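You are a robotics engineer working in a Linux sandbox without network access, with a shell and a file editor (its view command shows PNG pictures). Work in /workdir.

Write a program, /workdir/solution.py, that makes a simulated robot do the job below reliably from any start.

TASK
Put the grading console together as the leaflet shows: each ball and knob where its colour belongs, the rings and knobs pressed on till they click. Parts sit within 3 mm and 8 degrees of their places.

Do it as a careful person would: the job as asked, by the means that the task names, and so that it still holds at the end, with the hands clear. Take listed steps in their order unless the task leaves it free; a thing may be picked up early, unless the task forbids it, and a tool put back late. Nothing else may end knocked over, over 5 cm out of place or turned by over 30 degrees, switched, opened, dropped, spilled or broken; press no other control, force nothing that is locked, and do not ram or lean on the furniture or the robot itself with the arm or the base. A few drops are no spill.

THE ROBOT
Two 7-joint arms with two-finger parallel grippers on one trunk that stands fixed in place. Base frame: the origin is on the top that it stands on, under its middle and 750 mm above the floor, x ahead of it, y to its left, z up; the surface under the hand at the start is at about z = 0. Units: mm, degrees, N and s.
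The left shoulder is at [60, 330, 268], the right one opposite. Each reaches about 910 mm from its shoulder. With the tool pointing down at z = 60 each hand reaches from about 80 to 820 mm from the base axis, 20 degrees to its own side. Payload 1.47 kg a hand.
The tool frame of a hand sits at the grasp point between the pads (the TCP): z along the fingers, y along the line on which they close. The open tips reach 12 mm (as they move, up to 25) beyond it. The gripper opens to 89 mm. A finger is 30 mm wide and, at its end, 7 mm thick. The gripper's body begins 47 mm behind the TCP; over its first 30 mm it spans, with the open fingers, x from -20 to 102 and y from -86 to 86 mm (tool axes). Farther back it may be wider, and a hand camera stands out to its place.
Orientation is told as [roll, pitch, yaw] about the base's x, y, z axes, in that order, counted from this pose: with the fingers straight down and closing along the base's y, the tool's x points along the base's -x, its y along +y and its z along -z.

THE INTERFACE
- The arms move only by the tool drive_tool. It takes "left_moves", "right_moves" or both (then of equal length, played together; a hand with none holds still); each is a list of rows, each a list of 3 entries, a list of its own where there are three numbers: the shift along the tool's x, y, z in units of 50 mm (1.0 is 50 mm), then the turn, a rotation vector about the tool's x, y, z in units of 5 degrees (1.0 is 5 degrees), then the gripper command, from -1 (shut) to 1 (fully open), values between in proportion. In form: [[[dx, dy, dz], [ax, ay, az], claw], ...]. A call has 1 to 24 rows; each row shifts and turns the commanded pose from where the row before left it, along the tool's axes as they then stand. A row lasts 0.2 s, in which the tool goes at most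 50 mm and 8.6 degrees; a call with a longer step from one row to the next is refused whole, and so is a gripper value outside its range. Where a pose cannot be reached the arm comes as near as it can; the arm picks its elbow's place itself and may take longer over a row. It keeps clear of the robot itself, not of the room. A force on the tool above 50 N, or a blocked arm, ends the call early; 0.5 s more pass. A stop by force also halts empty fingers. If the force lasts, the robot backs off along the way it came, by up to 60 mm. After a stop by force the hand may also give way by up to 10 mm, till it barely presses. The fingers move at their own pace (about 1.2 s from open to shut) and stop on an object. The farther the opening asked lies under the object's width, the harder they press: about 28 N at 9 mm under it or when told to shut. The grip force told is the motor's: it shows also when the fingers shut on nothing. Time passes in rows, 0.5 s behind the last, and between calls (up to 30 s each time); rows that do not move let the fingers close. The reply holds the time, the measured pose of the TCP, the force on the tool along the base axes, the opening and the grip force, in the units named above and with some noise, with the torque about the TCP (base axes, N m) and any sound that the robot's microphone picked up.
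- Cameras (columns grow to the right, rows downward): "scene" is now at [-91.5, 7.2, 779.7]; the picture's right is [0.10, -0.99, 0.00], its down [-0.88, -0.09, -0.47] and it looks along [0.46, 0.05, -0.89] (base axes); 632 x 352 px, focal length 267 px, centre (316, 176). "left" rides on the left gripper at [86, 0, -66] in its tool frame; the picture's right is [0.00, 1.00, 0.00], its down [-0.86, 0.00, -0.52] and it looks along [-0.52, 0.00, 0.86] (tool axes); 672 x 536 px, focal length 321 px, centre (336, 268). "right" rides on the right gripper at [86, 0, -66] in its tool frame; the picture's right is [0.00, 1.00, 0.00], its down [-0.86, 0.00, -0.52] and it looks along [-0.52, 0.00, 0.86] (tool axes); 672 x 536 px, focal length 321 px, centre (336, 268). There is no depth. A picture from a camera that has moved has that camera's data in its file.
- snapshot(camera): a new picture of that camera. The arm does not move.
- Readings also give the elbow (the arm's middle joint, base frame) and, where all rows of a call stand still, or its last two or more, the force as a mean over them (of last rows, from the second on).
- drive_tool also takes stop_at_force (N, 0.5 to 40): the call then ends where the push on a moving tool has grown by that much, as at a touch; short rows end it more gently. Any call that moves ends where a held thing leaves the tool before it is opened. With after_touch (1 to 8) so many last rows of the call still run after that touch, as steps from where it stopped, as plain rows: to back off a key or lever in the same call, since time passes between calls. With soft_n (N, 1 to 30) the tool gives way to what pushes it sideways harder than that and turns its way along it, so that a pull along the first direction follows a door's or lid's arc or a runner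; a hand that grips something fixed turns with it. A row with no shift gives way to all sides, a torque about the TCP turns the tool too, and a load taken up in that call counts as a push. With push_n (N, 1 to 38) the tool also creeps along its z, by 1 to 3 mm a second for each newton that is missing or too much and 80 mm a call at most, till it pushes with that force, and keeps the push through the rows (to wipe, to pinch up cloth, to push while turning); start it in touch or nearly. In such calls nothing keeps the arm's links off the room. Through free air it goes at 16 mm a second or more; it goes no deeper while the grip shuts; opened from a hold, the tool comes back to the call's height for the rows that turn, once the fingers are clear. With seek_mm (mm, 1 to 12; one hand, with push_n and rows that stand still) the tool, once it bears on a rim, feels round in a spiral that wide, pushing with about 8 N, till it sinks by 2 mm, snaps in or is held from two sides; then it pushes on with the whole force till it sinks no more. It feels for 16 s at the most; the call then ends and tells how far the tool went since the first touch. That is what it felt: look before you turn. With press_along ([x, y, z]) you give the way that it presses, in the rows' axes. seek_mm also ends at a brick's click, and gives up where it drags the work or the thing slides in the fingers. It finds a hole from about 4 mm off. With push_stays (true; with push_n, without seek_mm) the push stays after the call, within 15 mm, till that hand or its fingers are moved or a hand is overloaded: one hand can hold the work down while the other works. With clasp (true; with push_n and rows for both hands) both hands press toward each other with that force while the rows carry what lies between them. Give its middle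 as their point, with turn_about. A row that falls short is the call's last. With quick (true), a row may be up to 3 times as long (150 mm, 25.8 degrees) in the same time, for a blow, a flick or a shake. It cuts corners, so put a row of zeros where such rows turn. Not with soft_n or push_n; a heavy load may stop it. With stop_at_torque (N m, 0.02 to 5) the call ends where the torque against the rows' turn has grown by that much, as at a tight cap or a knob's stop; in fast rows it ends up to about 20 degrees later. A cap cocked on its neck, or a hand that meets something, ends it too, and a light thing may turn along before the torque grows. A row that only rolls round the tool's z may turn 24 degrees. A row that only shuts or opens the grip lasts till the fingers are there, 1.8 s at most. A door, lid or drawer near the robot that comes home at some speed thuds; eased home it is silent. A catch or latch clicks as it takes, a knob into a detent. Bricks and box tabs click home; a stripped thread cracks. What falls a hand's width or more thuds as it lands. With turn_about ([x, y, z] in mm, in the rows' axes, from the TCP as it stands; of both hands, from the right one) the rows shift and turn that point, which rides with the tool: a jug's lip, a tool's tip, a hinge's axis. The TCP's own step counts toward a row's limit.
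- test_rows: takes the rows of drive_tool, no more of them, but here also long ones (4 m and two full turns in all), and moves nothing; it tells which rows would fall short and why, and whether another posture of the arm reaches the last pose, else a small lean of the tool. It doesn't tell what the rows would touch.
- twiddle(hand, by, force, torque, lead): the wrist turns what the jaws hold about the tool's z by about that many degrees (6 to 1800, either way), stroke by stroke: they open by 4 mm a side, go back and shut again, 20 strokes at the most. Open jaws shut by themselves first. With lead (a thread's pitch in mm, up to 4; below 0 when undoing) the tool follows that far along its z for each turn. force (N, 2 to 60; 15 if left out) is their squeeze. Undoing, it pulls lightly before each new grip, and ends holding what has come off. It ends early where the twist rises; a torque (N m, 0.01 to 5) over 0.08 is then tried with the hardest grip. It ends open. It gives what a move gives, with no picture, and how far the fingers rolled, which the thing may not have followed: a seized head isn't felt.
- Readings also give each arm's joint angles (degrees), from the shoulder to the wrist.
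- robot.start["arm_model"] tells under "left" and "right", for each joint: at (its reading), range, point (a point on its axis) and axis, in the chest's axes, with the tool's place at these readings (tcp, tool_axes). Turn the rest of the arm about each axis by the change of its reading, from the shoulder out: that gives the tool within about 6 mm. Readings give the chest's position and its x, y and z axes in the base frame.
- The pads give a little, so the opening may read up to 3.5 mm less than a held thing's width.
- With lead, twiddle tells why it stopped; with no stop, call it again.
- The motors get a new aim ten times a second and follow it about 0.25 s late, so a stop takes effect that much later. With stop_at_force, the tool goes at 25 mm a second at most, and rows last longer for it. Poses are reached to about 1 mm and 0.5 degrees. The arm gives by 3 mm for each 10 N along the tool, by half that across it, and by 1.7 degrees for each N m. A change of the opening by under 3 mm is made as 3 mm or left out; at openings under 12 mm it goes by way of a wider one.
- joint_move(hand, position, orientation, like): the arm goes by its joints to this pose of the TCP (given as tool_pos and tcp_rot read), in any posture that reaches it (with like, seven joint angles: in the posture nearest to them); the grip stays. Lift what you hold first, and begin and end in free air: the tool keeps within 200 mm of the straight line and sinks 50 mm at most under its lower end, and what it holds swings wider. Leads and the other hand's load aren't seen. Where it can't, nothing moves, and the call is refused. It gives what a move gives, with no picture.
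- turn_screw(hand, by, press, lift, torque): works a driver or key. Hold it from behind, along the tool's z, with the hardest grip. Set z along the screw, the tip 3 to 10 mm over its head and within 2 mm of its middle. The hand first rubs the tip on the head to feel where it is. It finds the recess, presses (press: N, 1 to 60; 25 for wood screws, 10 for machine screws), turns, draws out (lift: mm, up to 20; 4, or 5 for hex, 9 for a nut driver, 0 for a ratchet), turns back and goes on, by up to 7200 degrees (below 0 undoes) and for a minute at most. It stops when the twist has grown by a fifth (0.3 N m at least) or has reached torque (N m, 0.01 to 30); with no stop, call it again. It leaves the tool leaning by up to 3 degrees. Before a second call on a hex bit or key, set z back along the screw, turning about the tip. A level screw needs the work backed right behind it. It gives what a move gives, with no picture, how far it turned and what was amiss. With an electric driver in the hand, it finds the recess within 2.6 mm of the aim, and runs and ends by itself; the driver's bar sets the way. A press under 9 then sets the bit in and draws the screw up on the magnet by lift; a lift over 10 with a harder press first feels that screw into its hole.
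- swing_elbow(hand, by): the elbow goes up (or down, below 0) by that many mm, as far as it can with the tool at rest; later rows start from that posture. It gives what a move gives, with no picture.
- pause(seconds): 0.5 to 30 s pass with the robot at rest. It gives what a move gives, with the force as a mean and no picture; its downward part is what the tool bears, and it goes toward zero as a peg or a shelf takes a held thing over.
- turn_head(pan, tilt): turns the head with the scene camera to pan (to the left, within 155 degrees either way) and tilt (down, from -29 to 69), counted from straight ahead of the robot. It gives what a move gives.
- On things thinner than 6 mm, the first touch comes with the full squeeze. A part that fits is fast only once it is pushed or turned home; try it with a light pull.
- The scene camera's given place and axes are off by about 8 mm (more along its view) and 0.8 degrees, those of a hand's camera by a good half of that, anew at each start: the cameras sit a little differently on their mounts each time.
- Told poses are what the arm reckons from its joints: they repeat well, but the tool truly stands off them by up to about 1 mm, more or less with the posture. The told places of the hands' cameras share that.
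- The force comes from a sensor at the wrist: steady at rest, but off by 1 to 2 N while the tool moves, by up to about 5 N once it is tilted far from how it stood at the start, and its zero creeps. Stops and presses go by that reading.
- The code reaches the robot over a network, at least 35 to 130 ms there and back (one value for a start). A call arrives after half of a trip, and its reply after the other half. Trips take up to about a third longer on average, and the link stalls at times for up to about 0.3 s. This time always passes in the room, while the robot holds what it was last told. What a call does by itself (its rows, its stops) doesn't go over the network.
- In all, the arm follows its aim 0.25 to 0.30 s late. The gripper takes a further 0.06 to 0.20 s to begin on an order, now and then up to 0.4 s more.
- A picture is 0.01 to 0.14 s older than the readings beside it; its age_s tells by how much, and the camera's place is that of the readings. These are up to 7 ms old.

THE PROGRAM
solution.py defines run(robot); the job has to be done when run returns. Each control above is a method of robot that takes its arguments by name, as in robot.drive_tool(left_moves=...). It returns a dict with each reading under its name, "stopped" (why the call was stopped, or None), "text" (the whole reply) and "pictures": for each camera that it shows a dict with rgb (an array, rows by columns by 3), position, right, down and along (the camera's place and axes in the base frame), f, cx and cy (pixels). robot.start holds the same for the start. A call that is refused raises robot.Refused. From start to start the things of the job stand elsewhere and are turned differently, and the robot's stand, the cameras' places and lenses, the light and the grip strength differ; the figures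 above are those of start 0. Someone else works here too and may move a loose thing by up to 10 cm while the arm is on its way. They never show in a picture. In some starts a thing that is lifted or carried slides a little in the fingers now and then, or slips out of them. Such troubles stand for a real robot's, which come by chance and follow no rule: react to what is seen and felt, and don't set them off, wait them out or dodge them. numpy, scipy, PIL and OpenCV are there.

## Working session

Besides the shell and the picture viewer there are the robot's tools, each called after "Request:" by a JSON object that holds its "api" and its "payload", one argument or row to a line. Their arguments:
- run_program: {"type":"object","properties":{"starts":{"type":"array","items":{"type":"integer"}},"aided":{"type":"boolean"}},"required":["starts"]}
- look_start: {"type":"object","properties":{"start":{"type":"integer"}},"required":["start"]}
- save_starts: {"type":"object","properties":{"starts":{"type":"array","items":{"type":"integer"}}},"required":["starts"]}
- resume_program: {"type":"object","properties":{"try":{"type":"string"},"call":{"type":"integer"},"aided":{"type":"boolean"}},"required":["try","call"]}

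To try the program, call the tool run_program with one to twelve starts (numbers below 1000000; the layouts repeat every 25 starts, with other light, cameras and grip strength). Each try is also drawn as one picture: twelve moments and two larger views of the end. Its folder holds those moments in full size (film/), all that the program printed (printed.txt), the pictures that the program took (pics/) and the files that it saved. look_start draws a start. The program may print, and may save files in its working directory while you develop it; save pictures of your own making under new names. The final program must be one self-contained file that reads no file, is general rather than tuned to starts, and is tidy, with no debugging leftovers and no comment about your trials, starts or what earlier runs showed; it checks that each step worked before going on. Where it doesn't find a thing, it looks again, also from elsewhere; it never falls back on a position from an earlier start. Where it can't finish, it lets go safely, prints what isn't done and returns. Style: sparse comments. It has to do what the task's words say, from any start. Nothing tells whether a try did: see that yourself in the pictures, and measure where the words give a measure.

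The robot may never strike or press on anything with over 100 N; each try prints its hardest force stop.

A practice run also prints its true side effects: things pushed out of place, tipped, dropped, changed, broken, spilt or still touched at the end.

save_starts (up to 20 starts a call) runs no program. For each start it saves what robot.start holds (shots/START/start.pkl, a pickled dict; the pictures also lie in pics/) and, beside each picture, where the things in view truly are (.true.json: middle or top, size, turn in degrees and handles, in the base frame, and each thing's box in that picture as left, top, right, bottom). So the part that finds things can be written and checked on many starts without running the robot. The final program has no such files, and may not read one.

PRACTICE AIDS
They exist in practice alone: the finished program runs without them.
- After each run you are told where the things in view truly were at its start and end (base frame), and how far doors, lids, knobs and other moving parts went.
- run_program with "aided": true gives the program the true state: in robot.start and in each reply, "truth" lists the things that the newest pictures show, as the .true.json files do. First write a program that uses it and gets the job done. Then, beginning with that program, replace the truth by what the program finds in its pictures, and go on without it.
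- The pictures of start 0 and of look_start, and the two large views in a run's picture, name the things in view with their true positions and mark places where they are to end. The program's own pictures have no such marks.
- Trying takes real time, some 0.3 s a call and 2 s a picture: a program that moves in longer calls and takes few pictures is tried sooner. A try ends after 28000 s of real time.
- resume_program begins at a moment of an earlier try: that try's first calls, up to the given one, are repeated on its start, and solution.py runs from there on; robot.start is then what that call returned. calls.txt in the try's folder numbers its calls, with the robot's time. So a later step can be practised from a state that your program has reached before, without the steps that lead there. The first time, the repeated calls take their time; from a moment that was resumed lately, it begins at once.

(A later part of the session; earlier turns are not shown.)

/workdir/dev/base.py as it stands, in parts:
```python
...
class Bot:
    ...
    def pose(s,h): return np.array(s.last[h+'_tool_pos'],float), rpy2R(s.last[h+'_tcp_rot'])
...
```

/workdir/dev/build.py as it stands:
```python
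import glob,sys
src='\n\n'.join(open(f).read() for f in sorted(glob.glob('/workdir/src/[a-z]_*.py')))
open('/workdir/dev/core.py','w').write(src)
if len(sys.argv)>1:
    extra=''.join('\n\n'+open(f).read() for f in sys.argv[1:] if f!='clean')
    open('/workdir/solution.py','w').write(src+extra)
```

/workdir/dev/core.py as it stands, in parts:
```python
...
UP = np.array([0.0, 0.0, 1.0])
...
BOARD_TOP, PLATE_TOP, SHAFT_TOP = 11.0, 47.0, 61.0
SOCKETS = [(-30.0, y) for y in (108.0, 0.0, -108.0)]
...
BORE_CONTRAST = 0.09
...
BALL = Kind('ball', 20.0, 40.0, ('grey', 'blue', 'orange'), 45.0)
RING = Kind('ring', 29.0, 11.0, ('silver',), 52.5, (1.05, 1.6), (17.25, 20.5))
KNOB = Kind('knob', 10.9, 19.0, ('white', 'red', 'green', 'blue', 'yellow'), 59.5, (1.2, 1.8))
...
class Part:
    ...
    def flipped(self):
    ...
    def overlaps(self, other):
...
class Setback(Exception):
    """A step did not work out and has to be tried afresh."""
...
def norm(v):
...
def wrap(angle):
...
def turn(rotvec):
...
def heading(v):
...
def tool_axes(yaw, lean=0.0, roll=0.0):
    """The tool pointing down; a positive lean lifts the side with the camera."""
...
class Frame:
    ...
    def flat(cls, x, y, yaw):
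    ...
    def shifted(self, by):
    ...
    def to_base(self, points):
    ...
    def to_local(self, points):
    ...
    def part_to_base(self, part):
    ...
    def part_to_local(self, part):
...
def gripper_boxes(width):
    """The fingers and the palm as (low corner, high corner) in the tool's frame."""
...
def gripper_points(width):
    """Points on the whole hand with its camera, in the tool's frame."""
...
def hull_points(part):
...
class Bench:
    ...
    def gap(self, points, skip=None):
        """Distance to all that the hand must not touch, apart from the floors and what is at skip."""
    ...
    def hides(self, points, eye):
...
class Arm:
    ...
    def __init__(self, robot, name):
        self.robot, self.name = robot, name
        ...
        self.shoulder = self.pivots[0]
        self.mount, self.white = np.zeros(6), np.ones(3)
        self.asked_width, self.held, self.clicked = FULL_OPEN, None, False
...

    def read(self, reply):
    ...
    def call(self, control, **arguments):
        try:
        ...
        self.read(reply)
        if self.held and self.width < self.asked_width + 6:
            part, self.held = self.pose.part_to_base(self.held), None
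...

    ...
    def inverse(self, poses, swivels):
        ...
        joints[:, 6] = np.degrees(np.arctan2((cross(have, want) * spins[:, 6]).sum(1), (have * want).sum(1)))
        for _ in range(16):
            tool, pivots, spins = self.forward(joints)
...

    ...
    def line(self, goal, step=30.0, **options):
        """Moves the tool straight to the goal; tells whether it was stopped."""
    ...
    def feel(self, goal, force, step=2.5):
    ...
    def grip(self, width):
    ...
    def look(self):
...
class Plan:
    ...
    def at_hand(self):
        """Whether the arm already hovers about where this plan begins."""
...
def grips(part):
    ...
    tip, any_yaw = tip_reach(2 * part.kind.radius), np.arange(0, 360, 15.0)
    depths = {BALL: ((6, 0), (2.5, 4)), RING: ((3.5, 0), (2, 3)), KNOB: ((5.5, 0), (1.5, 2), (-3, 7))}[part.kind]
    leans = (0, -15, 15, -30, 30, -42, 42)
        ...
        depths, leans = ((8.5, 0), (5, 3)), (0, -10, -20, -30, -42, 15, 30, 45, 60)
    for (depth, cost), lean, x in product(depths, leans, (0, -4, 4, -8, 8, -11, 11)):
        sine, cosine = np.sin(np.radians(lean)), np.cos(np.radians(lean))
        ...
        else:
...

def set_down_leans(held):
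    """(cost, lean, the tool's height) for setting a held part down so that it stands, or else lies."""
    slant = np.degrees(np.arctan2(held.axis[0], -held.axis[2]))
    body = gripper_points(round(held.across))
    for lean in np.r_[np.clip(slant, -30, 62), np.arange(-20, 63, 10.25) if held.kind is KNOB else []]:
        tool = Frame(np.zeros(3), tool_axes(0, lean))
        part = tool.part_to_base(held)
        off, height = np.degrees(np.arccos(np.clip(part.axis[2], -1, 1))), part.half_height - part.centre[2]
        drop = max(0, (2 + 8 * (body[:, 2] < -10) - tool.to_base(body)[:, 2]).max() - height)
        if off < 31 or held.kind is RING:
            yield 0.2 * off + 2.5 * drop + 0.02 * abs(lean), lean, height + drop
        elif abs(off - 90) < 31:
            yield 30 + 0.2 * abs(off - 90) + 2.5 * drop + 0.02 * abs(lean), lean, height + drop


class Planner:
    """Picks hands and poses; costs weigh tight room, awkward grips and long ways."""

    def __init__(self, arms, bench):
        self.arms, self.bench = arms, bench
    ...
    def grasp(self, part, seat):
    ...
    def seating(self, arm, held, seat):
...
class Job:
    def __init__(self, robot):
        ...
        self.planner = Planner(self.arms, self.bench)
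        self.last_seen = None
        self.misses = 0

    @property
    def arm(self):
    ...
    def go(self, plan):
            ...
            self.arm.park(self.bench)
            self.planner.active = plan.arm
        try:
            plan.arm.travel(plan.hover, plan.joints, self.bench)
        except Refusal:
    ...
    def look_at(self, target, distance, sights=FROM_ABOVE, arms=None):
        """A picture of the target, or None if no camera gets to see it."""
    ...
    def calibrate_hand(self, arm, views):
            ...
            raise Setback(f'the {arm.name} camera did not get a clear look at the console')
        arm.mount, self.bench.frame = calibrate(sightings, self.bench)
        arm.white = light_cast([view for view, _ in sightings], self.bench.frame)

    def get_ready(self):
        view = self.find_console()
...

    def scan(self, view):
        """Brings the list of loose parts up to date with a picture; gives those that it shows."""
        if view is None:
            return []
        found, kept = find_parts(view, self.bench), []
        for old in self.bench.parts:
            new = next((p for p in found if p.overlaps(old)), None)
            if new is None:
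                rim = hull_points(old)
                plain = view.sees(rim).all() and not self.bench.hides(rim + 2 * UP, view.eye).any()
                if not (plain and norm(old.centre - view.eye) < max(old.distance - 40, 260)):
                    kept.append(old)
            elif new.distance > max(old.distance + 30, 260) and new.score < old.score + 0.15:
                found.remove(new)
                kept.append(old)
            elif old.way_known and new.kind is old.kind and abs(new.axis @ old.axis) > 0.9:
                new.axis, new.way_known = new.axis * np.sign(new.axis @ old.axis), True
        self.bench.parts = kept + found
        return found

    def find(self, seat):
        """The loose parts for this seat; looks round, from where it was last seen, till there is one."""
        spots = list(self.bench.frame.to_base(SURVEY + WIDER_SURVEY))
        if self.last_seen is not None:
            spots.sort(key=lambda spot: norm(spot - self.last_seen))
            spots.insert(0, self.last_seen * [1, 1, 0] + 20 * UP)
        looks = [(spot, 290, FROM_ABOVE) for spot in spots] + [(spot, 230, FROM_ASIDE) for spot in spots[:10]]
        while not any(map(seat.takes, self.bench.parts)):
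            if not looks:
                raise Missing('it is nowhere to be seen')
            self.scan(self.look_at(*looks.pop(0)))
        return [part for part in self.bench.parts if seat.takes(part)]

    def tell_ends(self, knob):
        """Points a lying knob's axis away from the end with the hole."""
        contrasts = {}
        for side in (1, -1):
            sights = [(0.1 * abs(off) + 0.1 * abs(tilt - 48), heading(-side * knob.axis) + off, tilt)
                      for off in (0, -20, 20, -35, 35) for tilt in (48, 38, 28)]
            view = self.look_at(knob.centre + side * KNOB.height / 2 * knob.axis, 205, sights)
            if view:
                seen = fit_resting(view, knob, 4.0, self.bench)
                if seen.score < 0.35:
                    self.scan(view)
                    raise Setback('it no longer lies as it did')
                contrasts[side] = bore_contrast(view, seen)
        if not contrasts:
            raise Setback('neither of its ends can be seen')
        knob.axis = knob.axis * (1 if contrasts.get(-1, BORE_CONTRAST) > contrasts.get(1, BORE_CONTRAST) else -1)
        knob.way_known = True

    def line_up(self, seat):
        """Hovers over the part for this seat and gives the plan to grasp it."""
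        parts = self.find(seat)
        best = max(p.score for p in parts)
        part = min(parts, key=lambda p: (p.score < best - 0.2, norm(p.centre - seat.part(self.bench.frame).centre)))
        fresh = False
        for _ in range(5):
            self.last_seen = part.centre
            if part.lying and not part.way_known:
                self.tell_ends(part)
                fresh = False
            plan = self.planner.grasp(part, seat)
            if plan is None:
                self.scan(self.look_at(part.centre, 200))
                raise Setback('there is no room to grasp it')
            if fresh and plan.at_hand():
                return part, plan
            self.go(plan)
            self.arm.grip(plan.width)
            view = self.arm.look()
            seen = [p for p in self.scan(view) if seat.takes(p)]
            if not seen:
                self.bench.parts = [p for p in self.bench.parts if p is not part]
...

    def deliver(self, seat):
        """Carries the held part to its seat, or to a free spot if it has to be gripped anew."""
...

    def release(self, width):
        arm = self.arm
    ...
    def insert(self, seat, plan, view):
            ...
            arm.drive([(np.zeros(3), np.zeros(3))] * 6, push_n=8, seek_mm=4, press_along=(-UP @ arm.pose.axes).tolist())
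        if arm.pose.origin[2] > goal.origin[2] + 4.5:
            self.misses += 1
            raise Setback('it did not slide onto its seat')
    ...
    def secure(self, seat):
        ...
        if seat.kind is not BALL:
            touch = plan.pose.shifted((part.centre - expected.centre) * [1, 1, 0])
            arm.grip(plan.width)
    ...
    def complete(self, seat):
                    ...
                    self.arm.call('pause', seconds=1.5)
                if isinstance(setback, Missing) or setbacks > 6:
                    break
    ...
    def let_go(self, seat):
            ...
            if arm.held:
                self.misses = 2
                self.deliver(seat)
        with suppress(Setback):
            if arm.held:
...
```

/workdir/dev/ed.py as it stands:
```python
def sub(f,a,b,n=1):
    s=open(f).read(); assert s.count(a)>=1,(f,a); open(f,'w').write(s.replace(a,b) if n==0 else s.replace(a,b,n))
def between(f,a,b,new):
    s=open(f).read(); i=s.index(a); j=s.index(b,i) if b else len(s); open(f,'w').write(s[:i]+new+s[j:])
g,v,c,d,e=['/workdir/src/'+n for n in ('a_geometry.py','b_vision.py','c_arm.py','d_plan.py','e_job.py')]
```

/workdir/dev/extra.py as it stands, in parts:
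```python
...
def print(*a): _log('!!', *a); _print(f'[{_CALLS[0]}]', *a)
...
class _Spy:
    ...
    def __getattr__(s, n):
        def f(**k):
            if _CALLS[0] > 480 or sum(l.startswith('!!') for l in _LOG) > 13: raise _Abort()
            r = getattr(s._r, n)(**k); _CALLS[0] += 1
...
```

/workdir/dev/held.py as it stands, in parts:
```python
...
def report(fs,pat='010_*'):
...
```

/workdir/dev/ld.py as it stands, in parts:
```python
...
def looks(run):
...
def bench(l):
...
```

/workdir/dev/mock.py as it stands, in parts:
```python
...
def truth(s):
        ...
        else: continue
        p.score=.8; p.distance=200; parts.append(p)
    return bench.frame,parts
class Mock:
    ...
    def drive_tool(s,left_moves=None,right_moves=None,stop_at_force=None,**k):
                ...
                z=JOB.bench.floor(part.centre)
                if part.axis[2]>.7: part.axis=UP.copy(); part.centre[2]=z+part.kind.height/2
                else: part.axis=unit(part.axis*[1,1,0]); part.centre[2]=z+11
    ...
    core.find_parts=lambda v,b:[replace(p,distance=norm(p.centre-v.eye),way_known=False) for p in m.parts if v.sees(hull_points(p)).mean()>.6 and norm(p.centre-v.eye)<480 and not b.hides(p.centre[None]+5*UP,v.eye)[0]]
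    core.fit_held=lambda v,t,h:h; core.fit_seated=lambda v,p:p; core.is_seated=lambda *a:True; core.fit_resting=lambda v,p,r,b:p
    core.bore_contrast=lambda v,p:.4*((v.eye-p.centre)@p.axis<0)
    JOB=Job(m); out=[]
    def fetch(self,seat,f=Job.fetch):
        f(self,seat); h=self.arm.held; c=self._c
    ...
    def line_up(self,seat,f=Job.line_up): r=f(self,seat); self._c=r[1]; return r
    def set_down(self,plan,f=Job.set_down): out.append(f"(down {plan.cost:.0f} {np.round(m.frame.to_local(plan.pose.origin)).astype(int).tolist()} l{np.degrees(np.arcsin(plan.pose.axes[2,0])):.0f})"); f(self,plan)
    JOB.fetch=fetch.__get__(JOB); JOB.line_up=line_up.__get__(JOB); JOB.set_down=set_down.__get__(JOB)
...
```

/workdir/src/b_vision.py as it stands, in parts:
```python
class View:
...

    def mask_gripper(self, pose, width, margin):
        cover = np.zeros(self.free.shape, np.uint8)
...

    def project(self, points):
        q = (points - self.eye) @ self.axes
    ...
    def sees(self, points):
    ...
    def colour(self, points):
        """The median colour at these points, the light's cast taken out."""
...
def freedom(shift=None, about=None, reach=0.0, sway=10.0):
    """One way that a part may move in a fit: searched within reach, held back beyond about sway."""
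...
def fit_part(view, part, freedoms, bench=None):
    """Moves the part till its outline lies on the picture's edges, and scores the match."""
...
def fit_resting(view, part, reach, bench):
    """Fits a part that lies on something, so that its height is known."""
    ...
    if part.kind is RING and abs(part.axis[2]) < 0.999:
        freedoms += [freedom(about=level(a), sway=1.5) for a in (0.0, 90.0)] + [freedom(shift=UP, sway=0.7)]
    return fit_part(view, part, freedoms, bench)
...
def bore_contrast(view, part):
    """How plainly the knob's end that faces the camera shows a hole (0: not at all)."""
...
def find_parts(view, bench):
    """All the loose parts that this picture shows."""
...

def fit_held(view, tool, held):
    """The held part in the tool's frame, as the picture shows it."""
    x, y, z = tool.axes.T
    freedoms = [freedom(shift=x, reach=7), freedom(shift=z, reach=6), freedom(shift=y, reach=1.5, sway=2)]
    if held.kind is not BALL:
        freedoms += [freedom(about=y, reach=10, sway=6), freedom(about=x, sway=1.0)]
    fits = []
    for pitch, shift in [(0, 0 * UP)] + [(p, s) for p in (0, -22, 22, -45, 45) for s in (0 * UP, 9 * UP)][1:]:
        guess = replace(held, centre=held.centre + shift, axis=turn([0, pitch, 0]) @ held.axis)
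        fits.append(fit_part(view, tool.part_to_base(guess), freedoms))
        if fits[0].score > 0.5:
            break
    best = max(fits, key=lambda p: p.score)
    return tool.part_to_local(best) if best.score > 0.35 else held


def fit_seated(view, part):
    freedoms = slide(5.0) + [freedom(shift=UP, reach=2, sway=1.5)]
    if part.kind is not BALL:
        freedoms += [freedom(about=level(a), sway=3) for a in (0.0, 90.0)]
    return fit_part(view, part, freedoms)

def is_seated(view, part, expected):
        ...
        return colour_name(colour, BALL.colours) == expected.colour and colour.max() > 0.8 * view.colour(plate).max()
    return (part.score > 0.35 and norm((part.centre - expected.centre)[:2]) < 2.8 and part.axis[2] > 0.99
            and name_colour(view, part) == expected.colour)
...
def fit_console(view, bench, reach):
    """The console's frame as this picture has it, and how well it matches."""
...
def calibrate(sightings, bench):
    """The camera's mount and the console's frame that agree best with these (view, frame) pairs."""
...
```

View /workdir/dev/t.png

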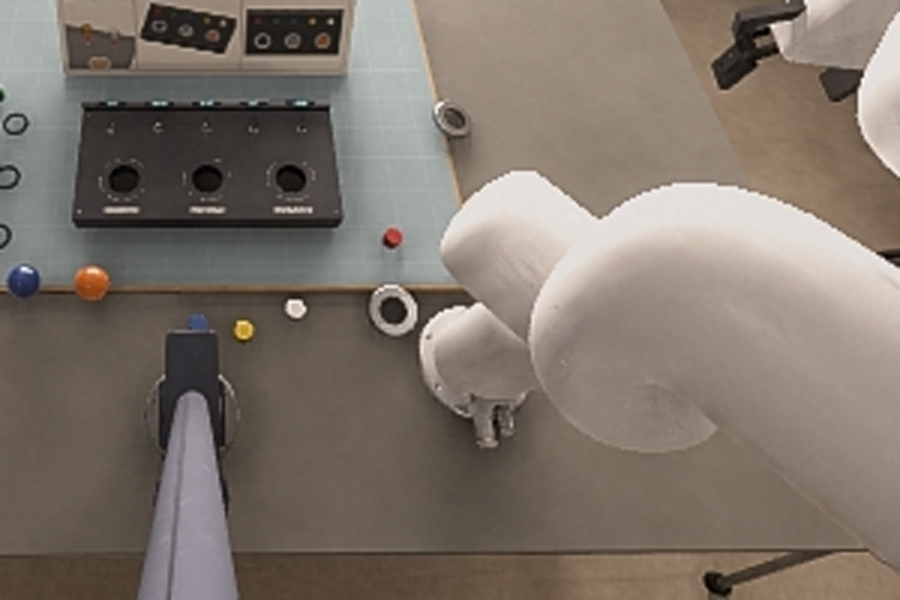

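```bash
cd /workdir; cat > dev/q.py <<'E'
exec(open('/workdir/dev/ed.py').read())
# vision
between(v,"    def mask_gripper","    def project",'''    def mask(self, corners, margin):
        """Leaves out what lies behind a convex thing."""
        cover = np.zeros(self.free.shape, np.uint8)
        cv2.fillConvexPoly(cover, cv2.convexHull(np.round(self.project(corners)).astype(np.int32)), 1)
        self.free[cv2.dilate(cover, np.ones((2 * margin + 1,) * 2, np.uint8)) > 0] = 0

    def mask_gripper(self, pose, width, margin):
        for box in gripper_boxes(width):
            self.mask(pose.to_base(list(product(*box.T))), margin)

''')
sub(v,"[freedom(shift=UP, sway=0.7)]","[freedom(shift=UP, sway=0.2)]")
between(v,"def fit_held","def fit_seated",'''def fit_held(view, tool, held):
    """The held part in the tool's frame; only a clearly better match counts as a slide in the fingers."""
    x, y, z = tool.axes.T

    def fit(guess, sway, reach):
        freedoms = [freedom(shift=x, reach=reach, sway=sway), freedom(shift=z, reach=reach, sway=sway ** 2 + 0.2),
                    freedom(shift=y, reach=1.5, sway=2)]
        if held.kind is not BALL:
            freedoms += [freedom(about=y, reach=1.5 * reach, sway=3 * sway), freedom(about=x, sway=1.0)]
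        return tool.part_to_local(fit_part(view, tool.part_to_base(guess), freedoms))

    near = fit(held, 0.5, 2.5)
    if near.score > 0.6:
        return near
    pitches = (0,) if held.kind is BALL else (0, -22, 22, -45, 45) + (180,) * (held.kind is RING)
    far = max((fit(replace(held, centre=held.centre + sink * UP, axis=turn([0, pitch, 0]) @ held.axis), 2.0, 7)
               for pitch, sink in product(pitches, (0, 9))), key=lambda p: p.score)
    return far if far.score > max(0.45, near.score + 0.14) else near if near.score > 0.3 else held


''')
sub(v,"norm((part.centre - expected.centre)[:2]) < 2.8","norm((part.centre - expected.centre)[:2]) < 3.8")
# arm
sub(c,"self.mount, self.white = np.zeros(6), np.ones(3)","self.mount, self.white, self.console = np.zeros(6), np.ones(3), None")
sub(c,"if self.held and self.width < self.asked_width + 6:","if self.held and (self.width < self.asked_width + 6 or 'left the tool' in str(reply['stopped'])):")
# planner
sub(d,"RING: ((3.5, 0), (2, 3)),","RING: ((3.5, 0), (2, 3), (0.5, 10)),")
sub(d,"(0, -4, 4, -8, 8, -11, 11)","(0, -4, 4, -8, 8, -11, 11, -13, 13)")
between(d,"def set_down_leans","class Planner",'''def set_down_leans(held):
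    """(cost, lean, the tool's height) for setting a held part down so that it stands, or else lies."""
    slant = np.degrees(np.arctan2(held.axis[0], -held.axis[2]))
    body = gripper_points(round(held.across))
    leans = np.r_[np.clip(slant, -30, 62), np.arange(-20, 63, 10.25)] if held.kind is KNOB else [np.clip(slant, -36, 67)]
    for lean in leans:
        tool = Frame(np.zeros(3), tool_axes(0, lean))
        part = tool.part_to_base(held)
        off, height = np.degrees(np.arccos(np.clip(part.axis[2], -1, 1))), part.half_height - part.centre[2]
        drop = max(0, (2 + 7 * (body[:, 2] < -10) - tool.to_base(body)[:, 2]).max() - height)
        if off < (31 if held.kind is KNOB else 75):
            yield 0.2 * off + 2.5 * drop + 0.02 * abs(lean), lean, height + drop
        elif abs(off - 90) < 31 and held.kind is KNOB:
            yield 30 + 0.2 * abs(off - 90) + 2.5 * drop + 0.02 * abs(lean), lean, height + drop
        elif held.kind is RING:
            yield 70, 0.0, 30.0


''')
# job
sub(e,"""        self.last_seen = None
        self.misses = 0

""","""        self.last_seen, self.misses, self.empty_grasps = None, 0, []

""")
sub(e,"""            self.planner.active = plan.arm
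""","""            self.planner.active = plan.arm
            self.bench.frame = plan.arm.console or self.bench.frame
""")
sub(e,"""        arm.mount, self.bench.frame = calibrate(sightings, self.bench)
""","""        arm.mount, arm.console = calibrate(sightings, self.bench)
        self.bench.frame = arm.console
""")
sub(e,"""    def get_ready(self):""",'''    def follow_console(self):
        """Looks whether the console has been shifted, and takes its new place."""
        view = self.look_at(self.bench.frame.to_base([*SOCKETS[1], PLATE_TOP]), 260)
        (frame, score), old = fit_console(view, self.bench, 25) if view else (None, 0), self.bench.frame
        if score > 0.5 and max(norm((frame.origin - old.origin)[:2]), 2 * abs(wrap(frame.yaw - old.yaw))) > 2:
            for arm in self.arms:
                arm.console = Frame.flat(*frame.to_base(old.to_local(arm.console.origin))[:2],
                                         arm.console.yaw + frame.yaw - old.yaw)
            self.bench.frame = self.arm.console

    def get_ready(self):''')
between(e,"    def scan(self","    def find(self",'''    def scan(self, view):
        """Brings the list of loose parts up to date with a picture; gives those that it shows."""
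        if view is None:
            return []
        found = [part for part in find_parts(view, self.bench)
                 if part.score > 0.6 or all(norm(part.centre - spot) > 8 for spot in self.empty_grasps)]
        kept = []
        for old in self.bench.parts:
            new = next((p for p in found if p.overlaps(old)), None)
            if new and new.distance > max(old.distance + 30, 260) and new.score < old.score + 0.15:
                found.remove(new)
                kept.append(old)
            elif old.way_known and (again := fit_resting(view, old, 4.0, self.bench)).score > (
                    new.score - 0.1 if new else 0.45):
                found = [p for p in found if p is not new] + [again]
            elif new is None:
                rim = hull_points(old)
                plain = view.sees(rim).all() and not self.bench.hides(rim + 2 * UP, view.eye).any()
                if not (plain and norm(old.centre - view.eye) < max(old.distance - 40, 260)):
                    kept.append(old)
        self.bench.parts = kept + found
        return found

    def see_again(self, part, view):
        """The part as this picture shows it, taken for the nearest one of its kind and colour."""
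        alike = [p for p in self.scan(view) if (p.kind, p.colour) == (part.kind, part.colour)]
        if not alike:
            self.bench.parts = [p for p in self.bench.parts if p is not part]
            raise Setback('it is not where it was')
        seen = min(alike, key=lambda p: norm(p.centre - part.centre))
        if seen.kind is KNOB and seen.upright and bore_contrast(view, seen) > BORE_CONTRAST:
            seen.axis = -UP
        return seen

''')
between(e,"    def tell_ends","    def fetch",'''    def tell_ends(self, knob):
        """Looks at both ends of a lying knob, and gives it with its axis pointing away from the hole."""
        contrasts = {}
        for side in (1, -1):
            sights = [(0.1 * abs(off) + 0.1 * abs(tilt - 48), heading(-side * knob.axis) + off, tilt)
                      for off in (0, -20, 20, -35, 35, -50, 50) for tilt in (48, 38, 28)]
            view = self.look_at(knob.centre + side * KNOB.height / 2 * knob.axis, 205, sights)
            if view:
                seen = max((fit_resting(view, k, 4.0, self.bench) for k in (knob, knob.flipped())), key=lambda p: p.score)
                if seen.score > 0.45:
                    contrasts[side] = bore_contrast(view, seen)
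                else:
                    self.planner.failed.append((self.arm, self.arm.pose))
        if not contrasts:
            return self.see_again(knob, self.look_at(knob.centre, 200))
        knob.axis = knob.axis * (1 if contrasts.get(-1, BORE_CONTRAST) > contrasts.get(1, BORE_CONTRAST) else -1)
        knob.way_known = True
        return knob

    def choose(self, seat):
        def cost(part):
            plan = self.planner.grasp(part, seat)
            return (plan.cost if plan else 200) - 150 * min(part.score, 0.62)

        parts = self.find(seat)
        return min(parts, key=cost) if len(parts) > 1 else parts[0]

    def line_up(self, seat):
        """Hovers over a part for this seat, and gives it with the plan to grasp it."""
        part, fresh = self.choose(seat), False
        for _ in range(7):
            self.last_seen = part.centre
            if part.lying and not part.way_known:
                part, fresh = (self.tell_ends(part) if part.distance < 260
                               else self.see_again(part, self.look_at(part.centre, 200))), False
                continue
            plan = self.planner.grasp(part, seat)
            if plan is None:
                self.see_again(part, self.look_at(part.centre, 200))
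                self.planner.failed.append((self.arm, self.arm.pose))
                raise Setback('there is no room to grasp it')
            if fresh and plan.at_hand():
                return part, plan
            self.go(plan)
            self.arm.grip(plan.width)
            part, fresh = self.see_again(part, self.arm.look()), True
        raise Setback('the hand could not be lined up with it')

''')
sub(e,"""            arm.grip(plan.width)
            raise Setback('the fingers did not close on it')""","""            arm.grip(plan.width)
            self.empty_grasps.append(part.centre)
            raise Setback('the fingers did not close on it')""")
between(e,"    def deliver","    def release",'''    def check_grip(self):
        arm = self.arm
        view = arm.look()
        arm.held = fit_held(view, arm.pose, arm.held)
        view.mask(arm.pose.to_base(hull_points(arm.held)), 4)
        return view

    def deliver(self, seat):
        """Carries the held part to its seat, or to a free spot if it has to be gripped anew."""
        view = None
        for _ in range(4):
            plan = self.misses < 2 and self.planner.seating(self.arm, self.arm.held, seat)
            if not plan:
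                break
            if view and plan.at_hand():
                return self.insert(seat, plan, view)
            self.go(plan)
            view = self.check_grip()
        self.set_down(seat)

    def set_down(self, seat):
        arm, plan = self.arm, self.planner.set_down(self.arm.held, seat)
        self.go(plan)
        self.scan(self.check_grip())
        planned, actual = (plan.pose.to_base(hull_points(held)) for held in (plan.held, arm.held))
        goal = plan.pose.shifted((planned[:, 2].min() - actual[:, 2].min()) * UP)
        if self.bench.gap(np.r_[actual, plan.pose.to_base(gripper_points(round(plan.width)))]).min() > 2:
            arm.line(goal.shifted(25 * UP))
            arm.feel(goal.shifted(-1.0 * UP), 4, step=2)
        if arm.pose.origin[2] > max(goal.origin[2], plan.pose.origin[2]) + 5:
            self.planner.failed.append((arm, plan.pose))
            raise Setback('the spot to set it down was not free')
        self.release(plan.width)

''')
sub(e,"""        if arm.pose.origin[2] > goal.origin[2] + 4.5:
            self.misses += 1""","""        if arm.pose.origin[2] > goal.origin[2] + (10 if seat.kind is BALL else 4.5):
            self.misses += 1""")
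sub(e,"touch = plan.pose.shifted((part.centre - expected.centre) * [1, 1, 0])","touch = plan.pose.shifted((part.centre - plan.pose.to_base(plan.held.centre)) * [1, 1, 0])")
sub(e,"""            self.scan(view)
            raise Setback('it is not on its seat')""","""            self.scan(view)
            self.follow_console()
            raise Setback('it is not on its seat')""")
sub(e,"for _ in range(16):","for _ in range(24):")
sub(e,"setbacks > 6","setbacks > 8")
sub(e,"""                self.misses = 2
                self.deliver(seat)
""","""                self.set_down(seat)
""")
m='/workdir/dev/mock.py'
sub(m,"""    def set_down(self,plan,f=Job.set_down): out.append(f"(down {plan.cost:.0f} {np.round(m.frame.to_local(plan.pose.origin)).astype(int).tolist()} l{np.degrees(np.arcsin(plan.pose.axes[2,0])):.0f})"); f(self,plan)""",
"""    def set_down(self,seat,f=Job.set_down):
        plan=self.planner.set_down(self.arm.held,seat)
        if plan: out.append(f"(down {plan.cost:.0f} {np.round(m.frame.to_local(plan.pose.origin)).astype(int).tolist()} l{np.degrees(np.arcsin(plan.pose.axes[2,0])):.0f})")
        f(self,seat)""")
sub(m,"if part.axis[2]>.7: part.axis","if part.axis[2]>(.2 if part.kind is RING else .7): part.axis")
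sub(m,"core.fit_resting=lambda v,p,r,b:p","core.fit_resting=lambda v,p,r,b:replace(p,score=.8*any(norm(q.centre-p.centre)<3 for q in m.parts))")
sub(m,"        p.score=.8; p.distance=200; parts.append(p)","""        if os.environ.get('FLIP') and p.kind is RING and p.axis[2]>.999: p.axis=-p.axis
        if os.environ.get('NOISE'): p.centre+=np.random.randn(3)*[1.5,1.5,0]-[0,0,1.0*(p.kind is RING)]
        p.score=.8; p.distance=200; parts.append(p)""")
E
python3 dev/q.py; python3 dev/build.py; (FLIP=1 python3 dev/mock.py 2 3 9 | cut -c1-700) & (NOISE=1 python3 dev/mock.py 16 0 16 18| cut -c1-500); wait
```

```text
2 done 11 jm 68 pics 65 T 412 cpu 21 blub:l0 greb:l0 orab:l1 silr:r1 silr:r13[x11 z20 s-30 w74 j0] silr:r36[x11 z21 s138 w74 j0] (down 26 [6, -302, 40] l67) silr:r0 redk:r20[x8 z24 s60 w38 j0] (down 19 [-198, 2, 31] l31) redk:r1 grek:r0 bluk:r0 yelk:r0 whik:r33[x-0 z19 s-100 w38 j0] (down 36 [-202, -19, 30] l-10) whik:r12[x-4 z20 s90 w38 j0] (down 15 [26, -271, 38] l62) whik:r0
3 done 11 jm 60 pics 58 T 393 cpu 20 blub:l0 greb:l6 orab:l0 silr:r2 silr:r36[x11 z21 s138 w74 j0] (down 27 [55, -283, 40] l67) silr:r77[x8 z20 s165 w74 j0] (down 77 [-218, 17, 30] l0) silr:r10 (down 16 [55, -269, 40] l67) silr:r0 silr:r0 redk:l0 grek:l0 bluk:r0 yelk:r0 whik:r0
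9 done 11 jm 57 pics 58 T 389 cpu 15 blub:l10 greb:l0 orab:l7 silr:l7 silr:l38[x11 z21 s138 w74 j0] (down 32 [73, 409, 29] l67) silr:r79[x8 z20 s165 w74 j-30] (down 78 [-231, 34, 30] l0) silr:l13[x-4 z18 s-60 w74 j30] (down 15 [-11, 400, 29] l-36) silr:l0 silr:l0 redk:l0 grek:l0 bluk:r0 yelk:r1 whik:r0
16 done 11 jm 50 pics 50 T 348 cpu 28 blub:l9 greb:l0 orab:l3 silr:r2 silr:r7 silr:r27[x11 z20 s-30 w74 j-55] redk:r7 grek:l0 bluk:l16[x-8 z24 s42 w38 j0] (down 7 [-195, 20, 33] l42) bluk:l6 yelk:l3 whik:r4
0 done 11 jm 47 pics 50 T 343 cpu 17 blub:l0 greb:l2 orab:l1 silr:r3 silr:r7 silr:r16[x11 z21 s-42 w74 j0] (down 9 [-2, -401, 32] l-36) silr:r0 redk:r1 grek:l1 bluk:l3 yelk:l1 whik:l3
16 done 11 jm 50 pics 50 T 348 cpu 30 blub:l7 greb:l0 orab:l3 silr:r2 silr:r7 silr:r20[x13 z21 s-30 w74 j-55] redk:r7 grek:l0 bluk:l20[x-8 z24 s42 w38 j0] (down 10 [-195, 20, 33] l42) bluk:l6 yelk:l4 whik:r3
silver ring at y = -108 on the console: there is no clear way for the arm
18 done 11 jm 62 pics 63 T 397 cpu 36 blub:l0 greb:l1 orab:l4 silr:r1 silr:r3 silr:r19[x-13 z20 s15 w74 j0] redk:r0 grek:r23[x-13 z20 s-45 w38 j0] (down 19 [-212, 158, 31] l-20) grek:r0 bluk:r0 yelk:r1 whik:r39[x-4 z24 s-0 w35 j0] (down 36 [-7, -264, 46] l0) whik:r9 (down 11 [7, -268, 39] l62) whik:r0
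```

```bash
cd /workdir; cat > dev/q.py <<'E'
exec(open('/workdir/dev/ed.py').read())
between(d,"    leans = np.r_[np.clip(slant","        tool = Frame(np.zeros(3)",'''    leans = (np.r_[np.clip(slant, -30, 62), np.arange(-20, 63, 10.25)] if held.kind is KNOB
             else np.clip([slant, wrap(slant + 180)], -36, 67))
    for lean in leans:
''')
between(d,"        if off < (31 if","class Planner",'''        cost = 2.5 * drop + 0.02 * abs(lean)
        if off < (31 if held.kind is KNOB else 75):
            yield cost + 0.2 * off, lean, height + drop
        elif held.kind is KNOB and abs(off - 90) < 31:
            yield cost + 30 + 0.2 * abs(off - 90), lean, height + drop
        elif held.kind is RING and off > 150:
            yield cost + 70, lean, height + drop


''')
E
python3 dev/q.py; python3 dev/build.py; cat > dev/q.py <<'E'
exec(open('/workdir/dev/held.py').read())
out=report({'new':fit_held})
bad=[o for o in out if norm(o[6].centre-o[3])>2.6 or o[6].axis@o[2].axis<.99]
for l,tool,h,t,T,n,q in bad: print(l['run'],l['call'],h.kind.name,h.centre.round(1),t.round(1),q.centre.round(1),q.axis.round(2),round(q.score,2),T.tilt)
for l in looks('010_start102'):
    if l['call'] in (140,145,411):
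        q=fit_held(view(l),Frame(*l['pose']),part(l['held'])); print(l['call'],q.centre.round(1),q.axis.round(2),q.score)
E
python3 dev/q.py & (python3 dev/ev.py '010_*' 3; python3 dev/rep.py | tail -9); wait
```

```text
('ball', 'new') 36 mean [-0.7  0.   0.4] sd [0.7 0.8 0.6] max [2.  2.2 2.6] turn [0. 0. 0.] s [0.33 0.52 0.67]
('knob', 'new') 58 mean [-0.6  0.1  0.5] sd [0.8 0.8 0.4] max [2.7 1.6 2.3] turn [0. 1. 1.] s [0.33 0.5  0.58]
('knobL', 'new') 22 mean [-0.5 -0.1  0.6] sd [0.7 0.8 0.9] max [1.9 1.9 2.7] turn [0. 2. 2.] s [0.47 0.49 0.63]
('ring', 'new') 28 mean [-0.3  0.3  0.2] sd [0.7 0.8 0.4] max [2.1 1.6 1.3] turn [0. 1. 2.] s [0.58 0.64 0.77]
('ringL', 'new') 5 mean [-1.4 -0.7  1.2] sd [1.2 0.7 1. ] max [3.3 1.5 2.8] turn [1. 2. 2.] s [0.64 0.68 0.75]
010_start100 88 ring [11.6 -0.  20.9] [12.8 -0.3 20. ] [ 9.4  0.1 22.8] [-0.68  0.03 -0.73] 0.75 12
010_start102 90 ring [10.5  0.  20.1] [12.3  0.5 17.8] [10.4 -0.7 19.3] [-0.47 -0.01 -0.88] 0.75 1
010_start102 292 knob [-0.   0.  19.4] [ 2.3 -0.4 18.8] [-0.4  0.5 19.5] [-0.  0. -1.] 0.62 0
010_start102 309 knob [ 0.5 -0.  20.2] [ 2.6 -0.4 19.3] [ 0.1  0.6 20.2] [-0.  0. -1.] 0.61 0
010_start106 171 knob [-7.9  0.  15.9] [-8.1  1.1 15.9] [-9.9  0.7 18.2] [ 1. -0.  0.] 0.71 28
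010_start113 201 knob [-8.2 -0.  17. ] [-8.9 -0.3 16.5] [-10.8  -0.5  19.2] [1. 0. 0.] 0.66 28
010_start113 236 knob [ 0.  -0.  20.5] [ 0.6  0.2 17.3] [-1.1  0.1 19.6] [ 0.02 -0.   -1.  ] 0.54 2
010_start122 199 knob [-4.3 -0.  21. ] [-5.  -0.5 20.8] [-5.6  0.6 23.4] [ 1.   -0.   -0.05] 0.72 25
010_start124 55 ball [ 0.5  0.  19.5] [ 0.9 -0.1 14.2] [-1.2 -0.1 16.8] [-0. -0. -1.] 0.33 1
140 [ 1.3 -0.8 18.7] [-0. -0.  1.] 0.804342386531884
145 [ 1.3 -0.6 17.8] [-0.07 -0.02  1.  ] 0.6241568682762205
411 [ 0.7 -0.7 18.5] [-0.01  0.    1.  ] 0.7667020131290727
99 looks; time 2.00 max 3.23 {'miss': 7, 'off': 4, 'pose': 1, 'FP': 1}
('ball', '') 36 [0.57 0.59 0.63 0.74 0.9 ]
('ball', 'grey') 12 [0.6  0.61 0.64 0.68 0.82]
('knob', '') 95 [0.5  0.58 0.68 0.73 0.81]
('knob', 'white') 28 [0.57 0.58 0.67 0.72 0.77]
('knob-lying', '') 26 [0.52 0.56 0.65 0.71 0.78]
('knob-lying', 'white') 12 [0.52 0.63 0.73 0.81 0.84]
('ring', '') 53 [0.57 0.62 0.66 0.72 0.77]
FP [0.52 0.52 0.52 0.52]
```

```bash
cd /workdir; sed -i 's/_CALLS\[0\] > 480/_CALLS[0] > 520/' dev/extra.py; python3 dev/build.py dev/extra.py; python3 -c "import ast;ast.parse(open('solution.py').read())"; mkdir -p bak; cp -r src bak/src_$(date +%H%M)
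```

```text
(no output)
```

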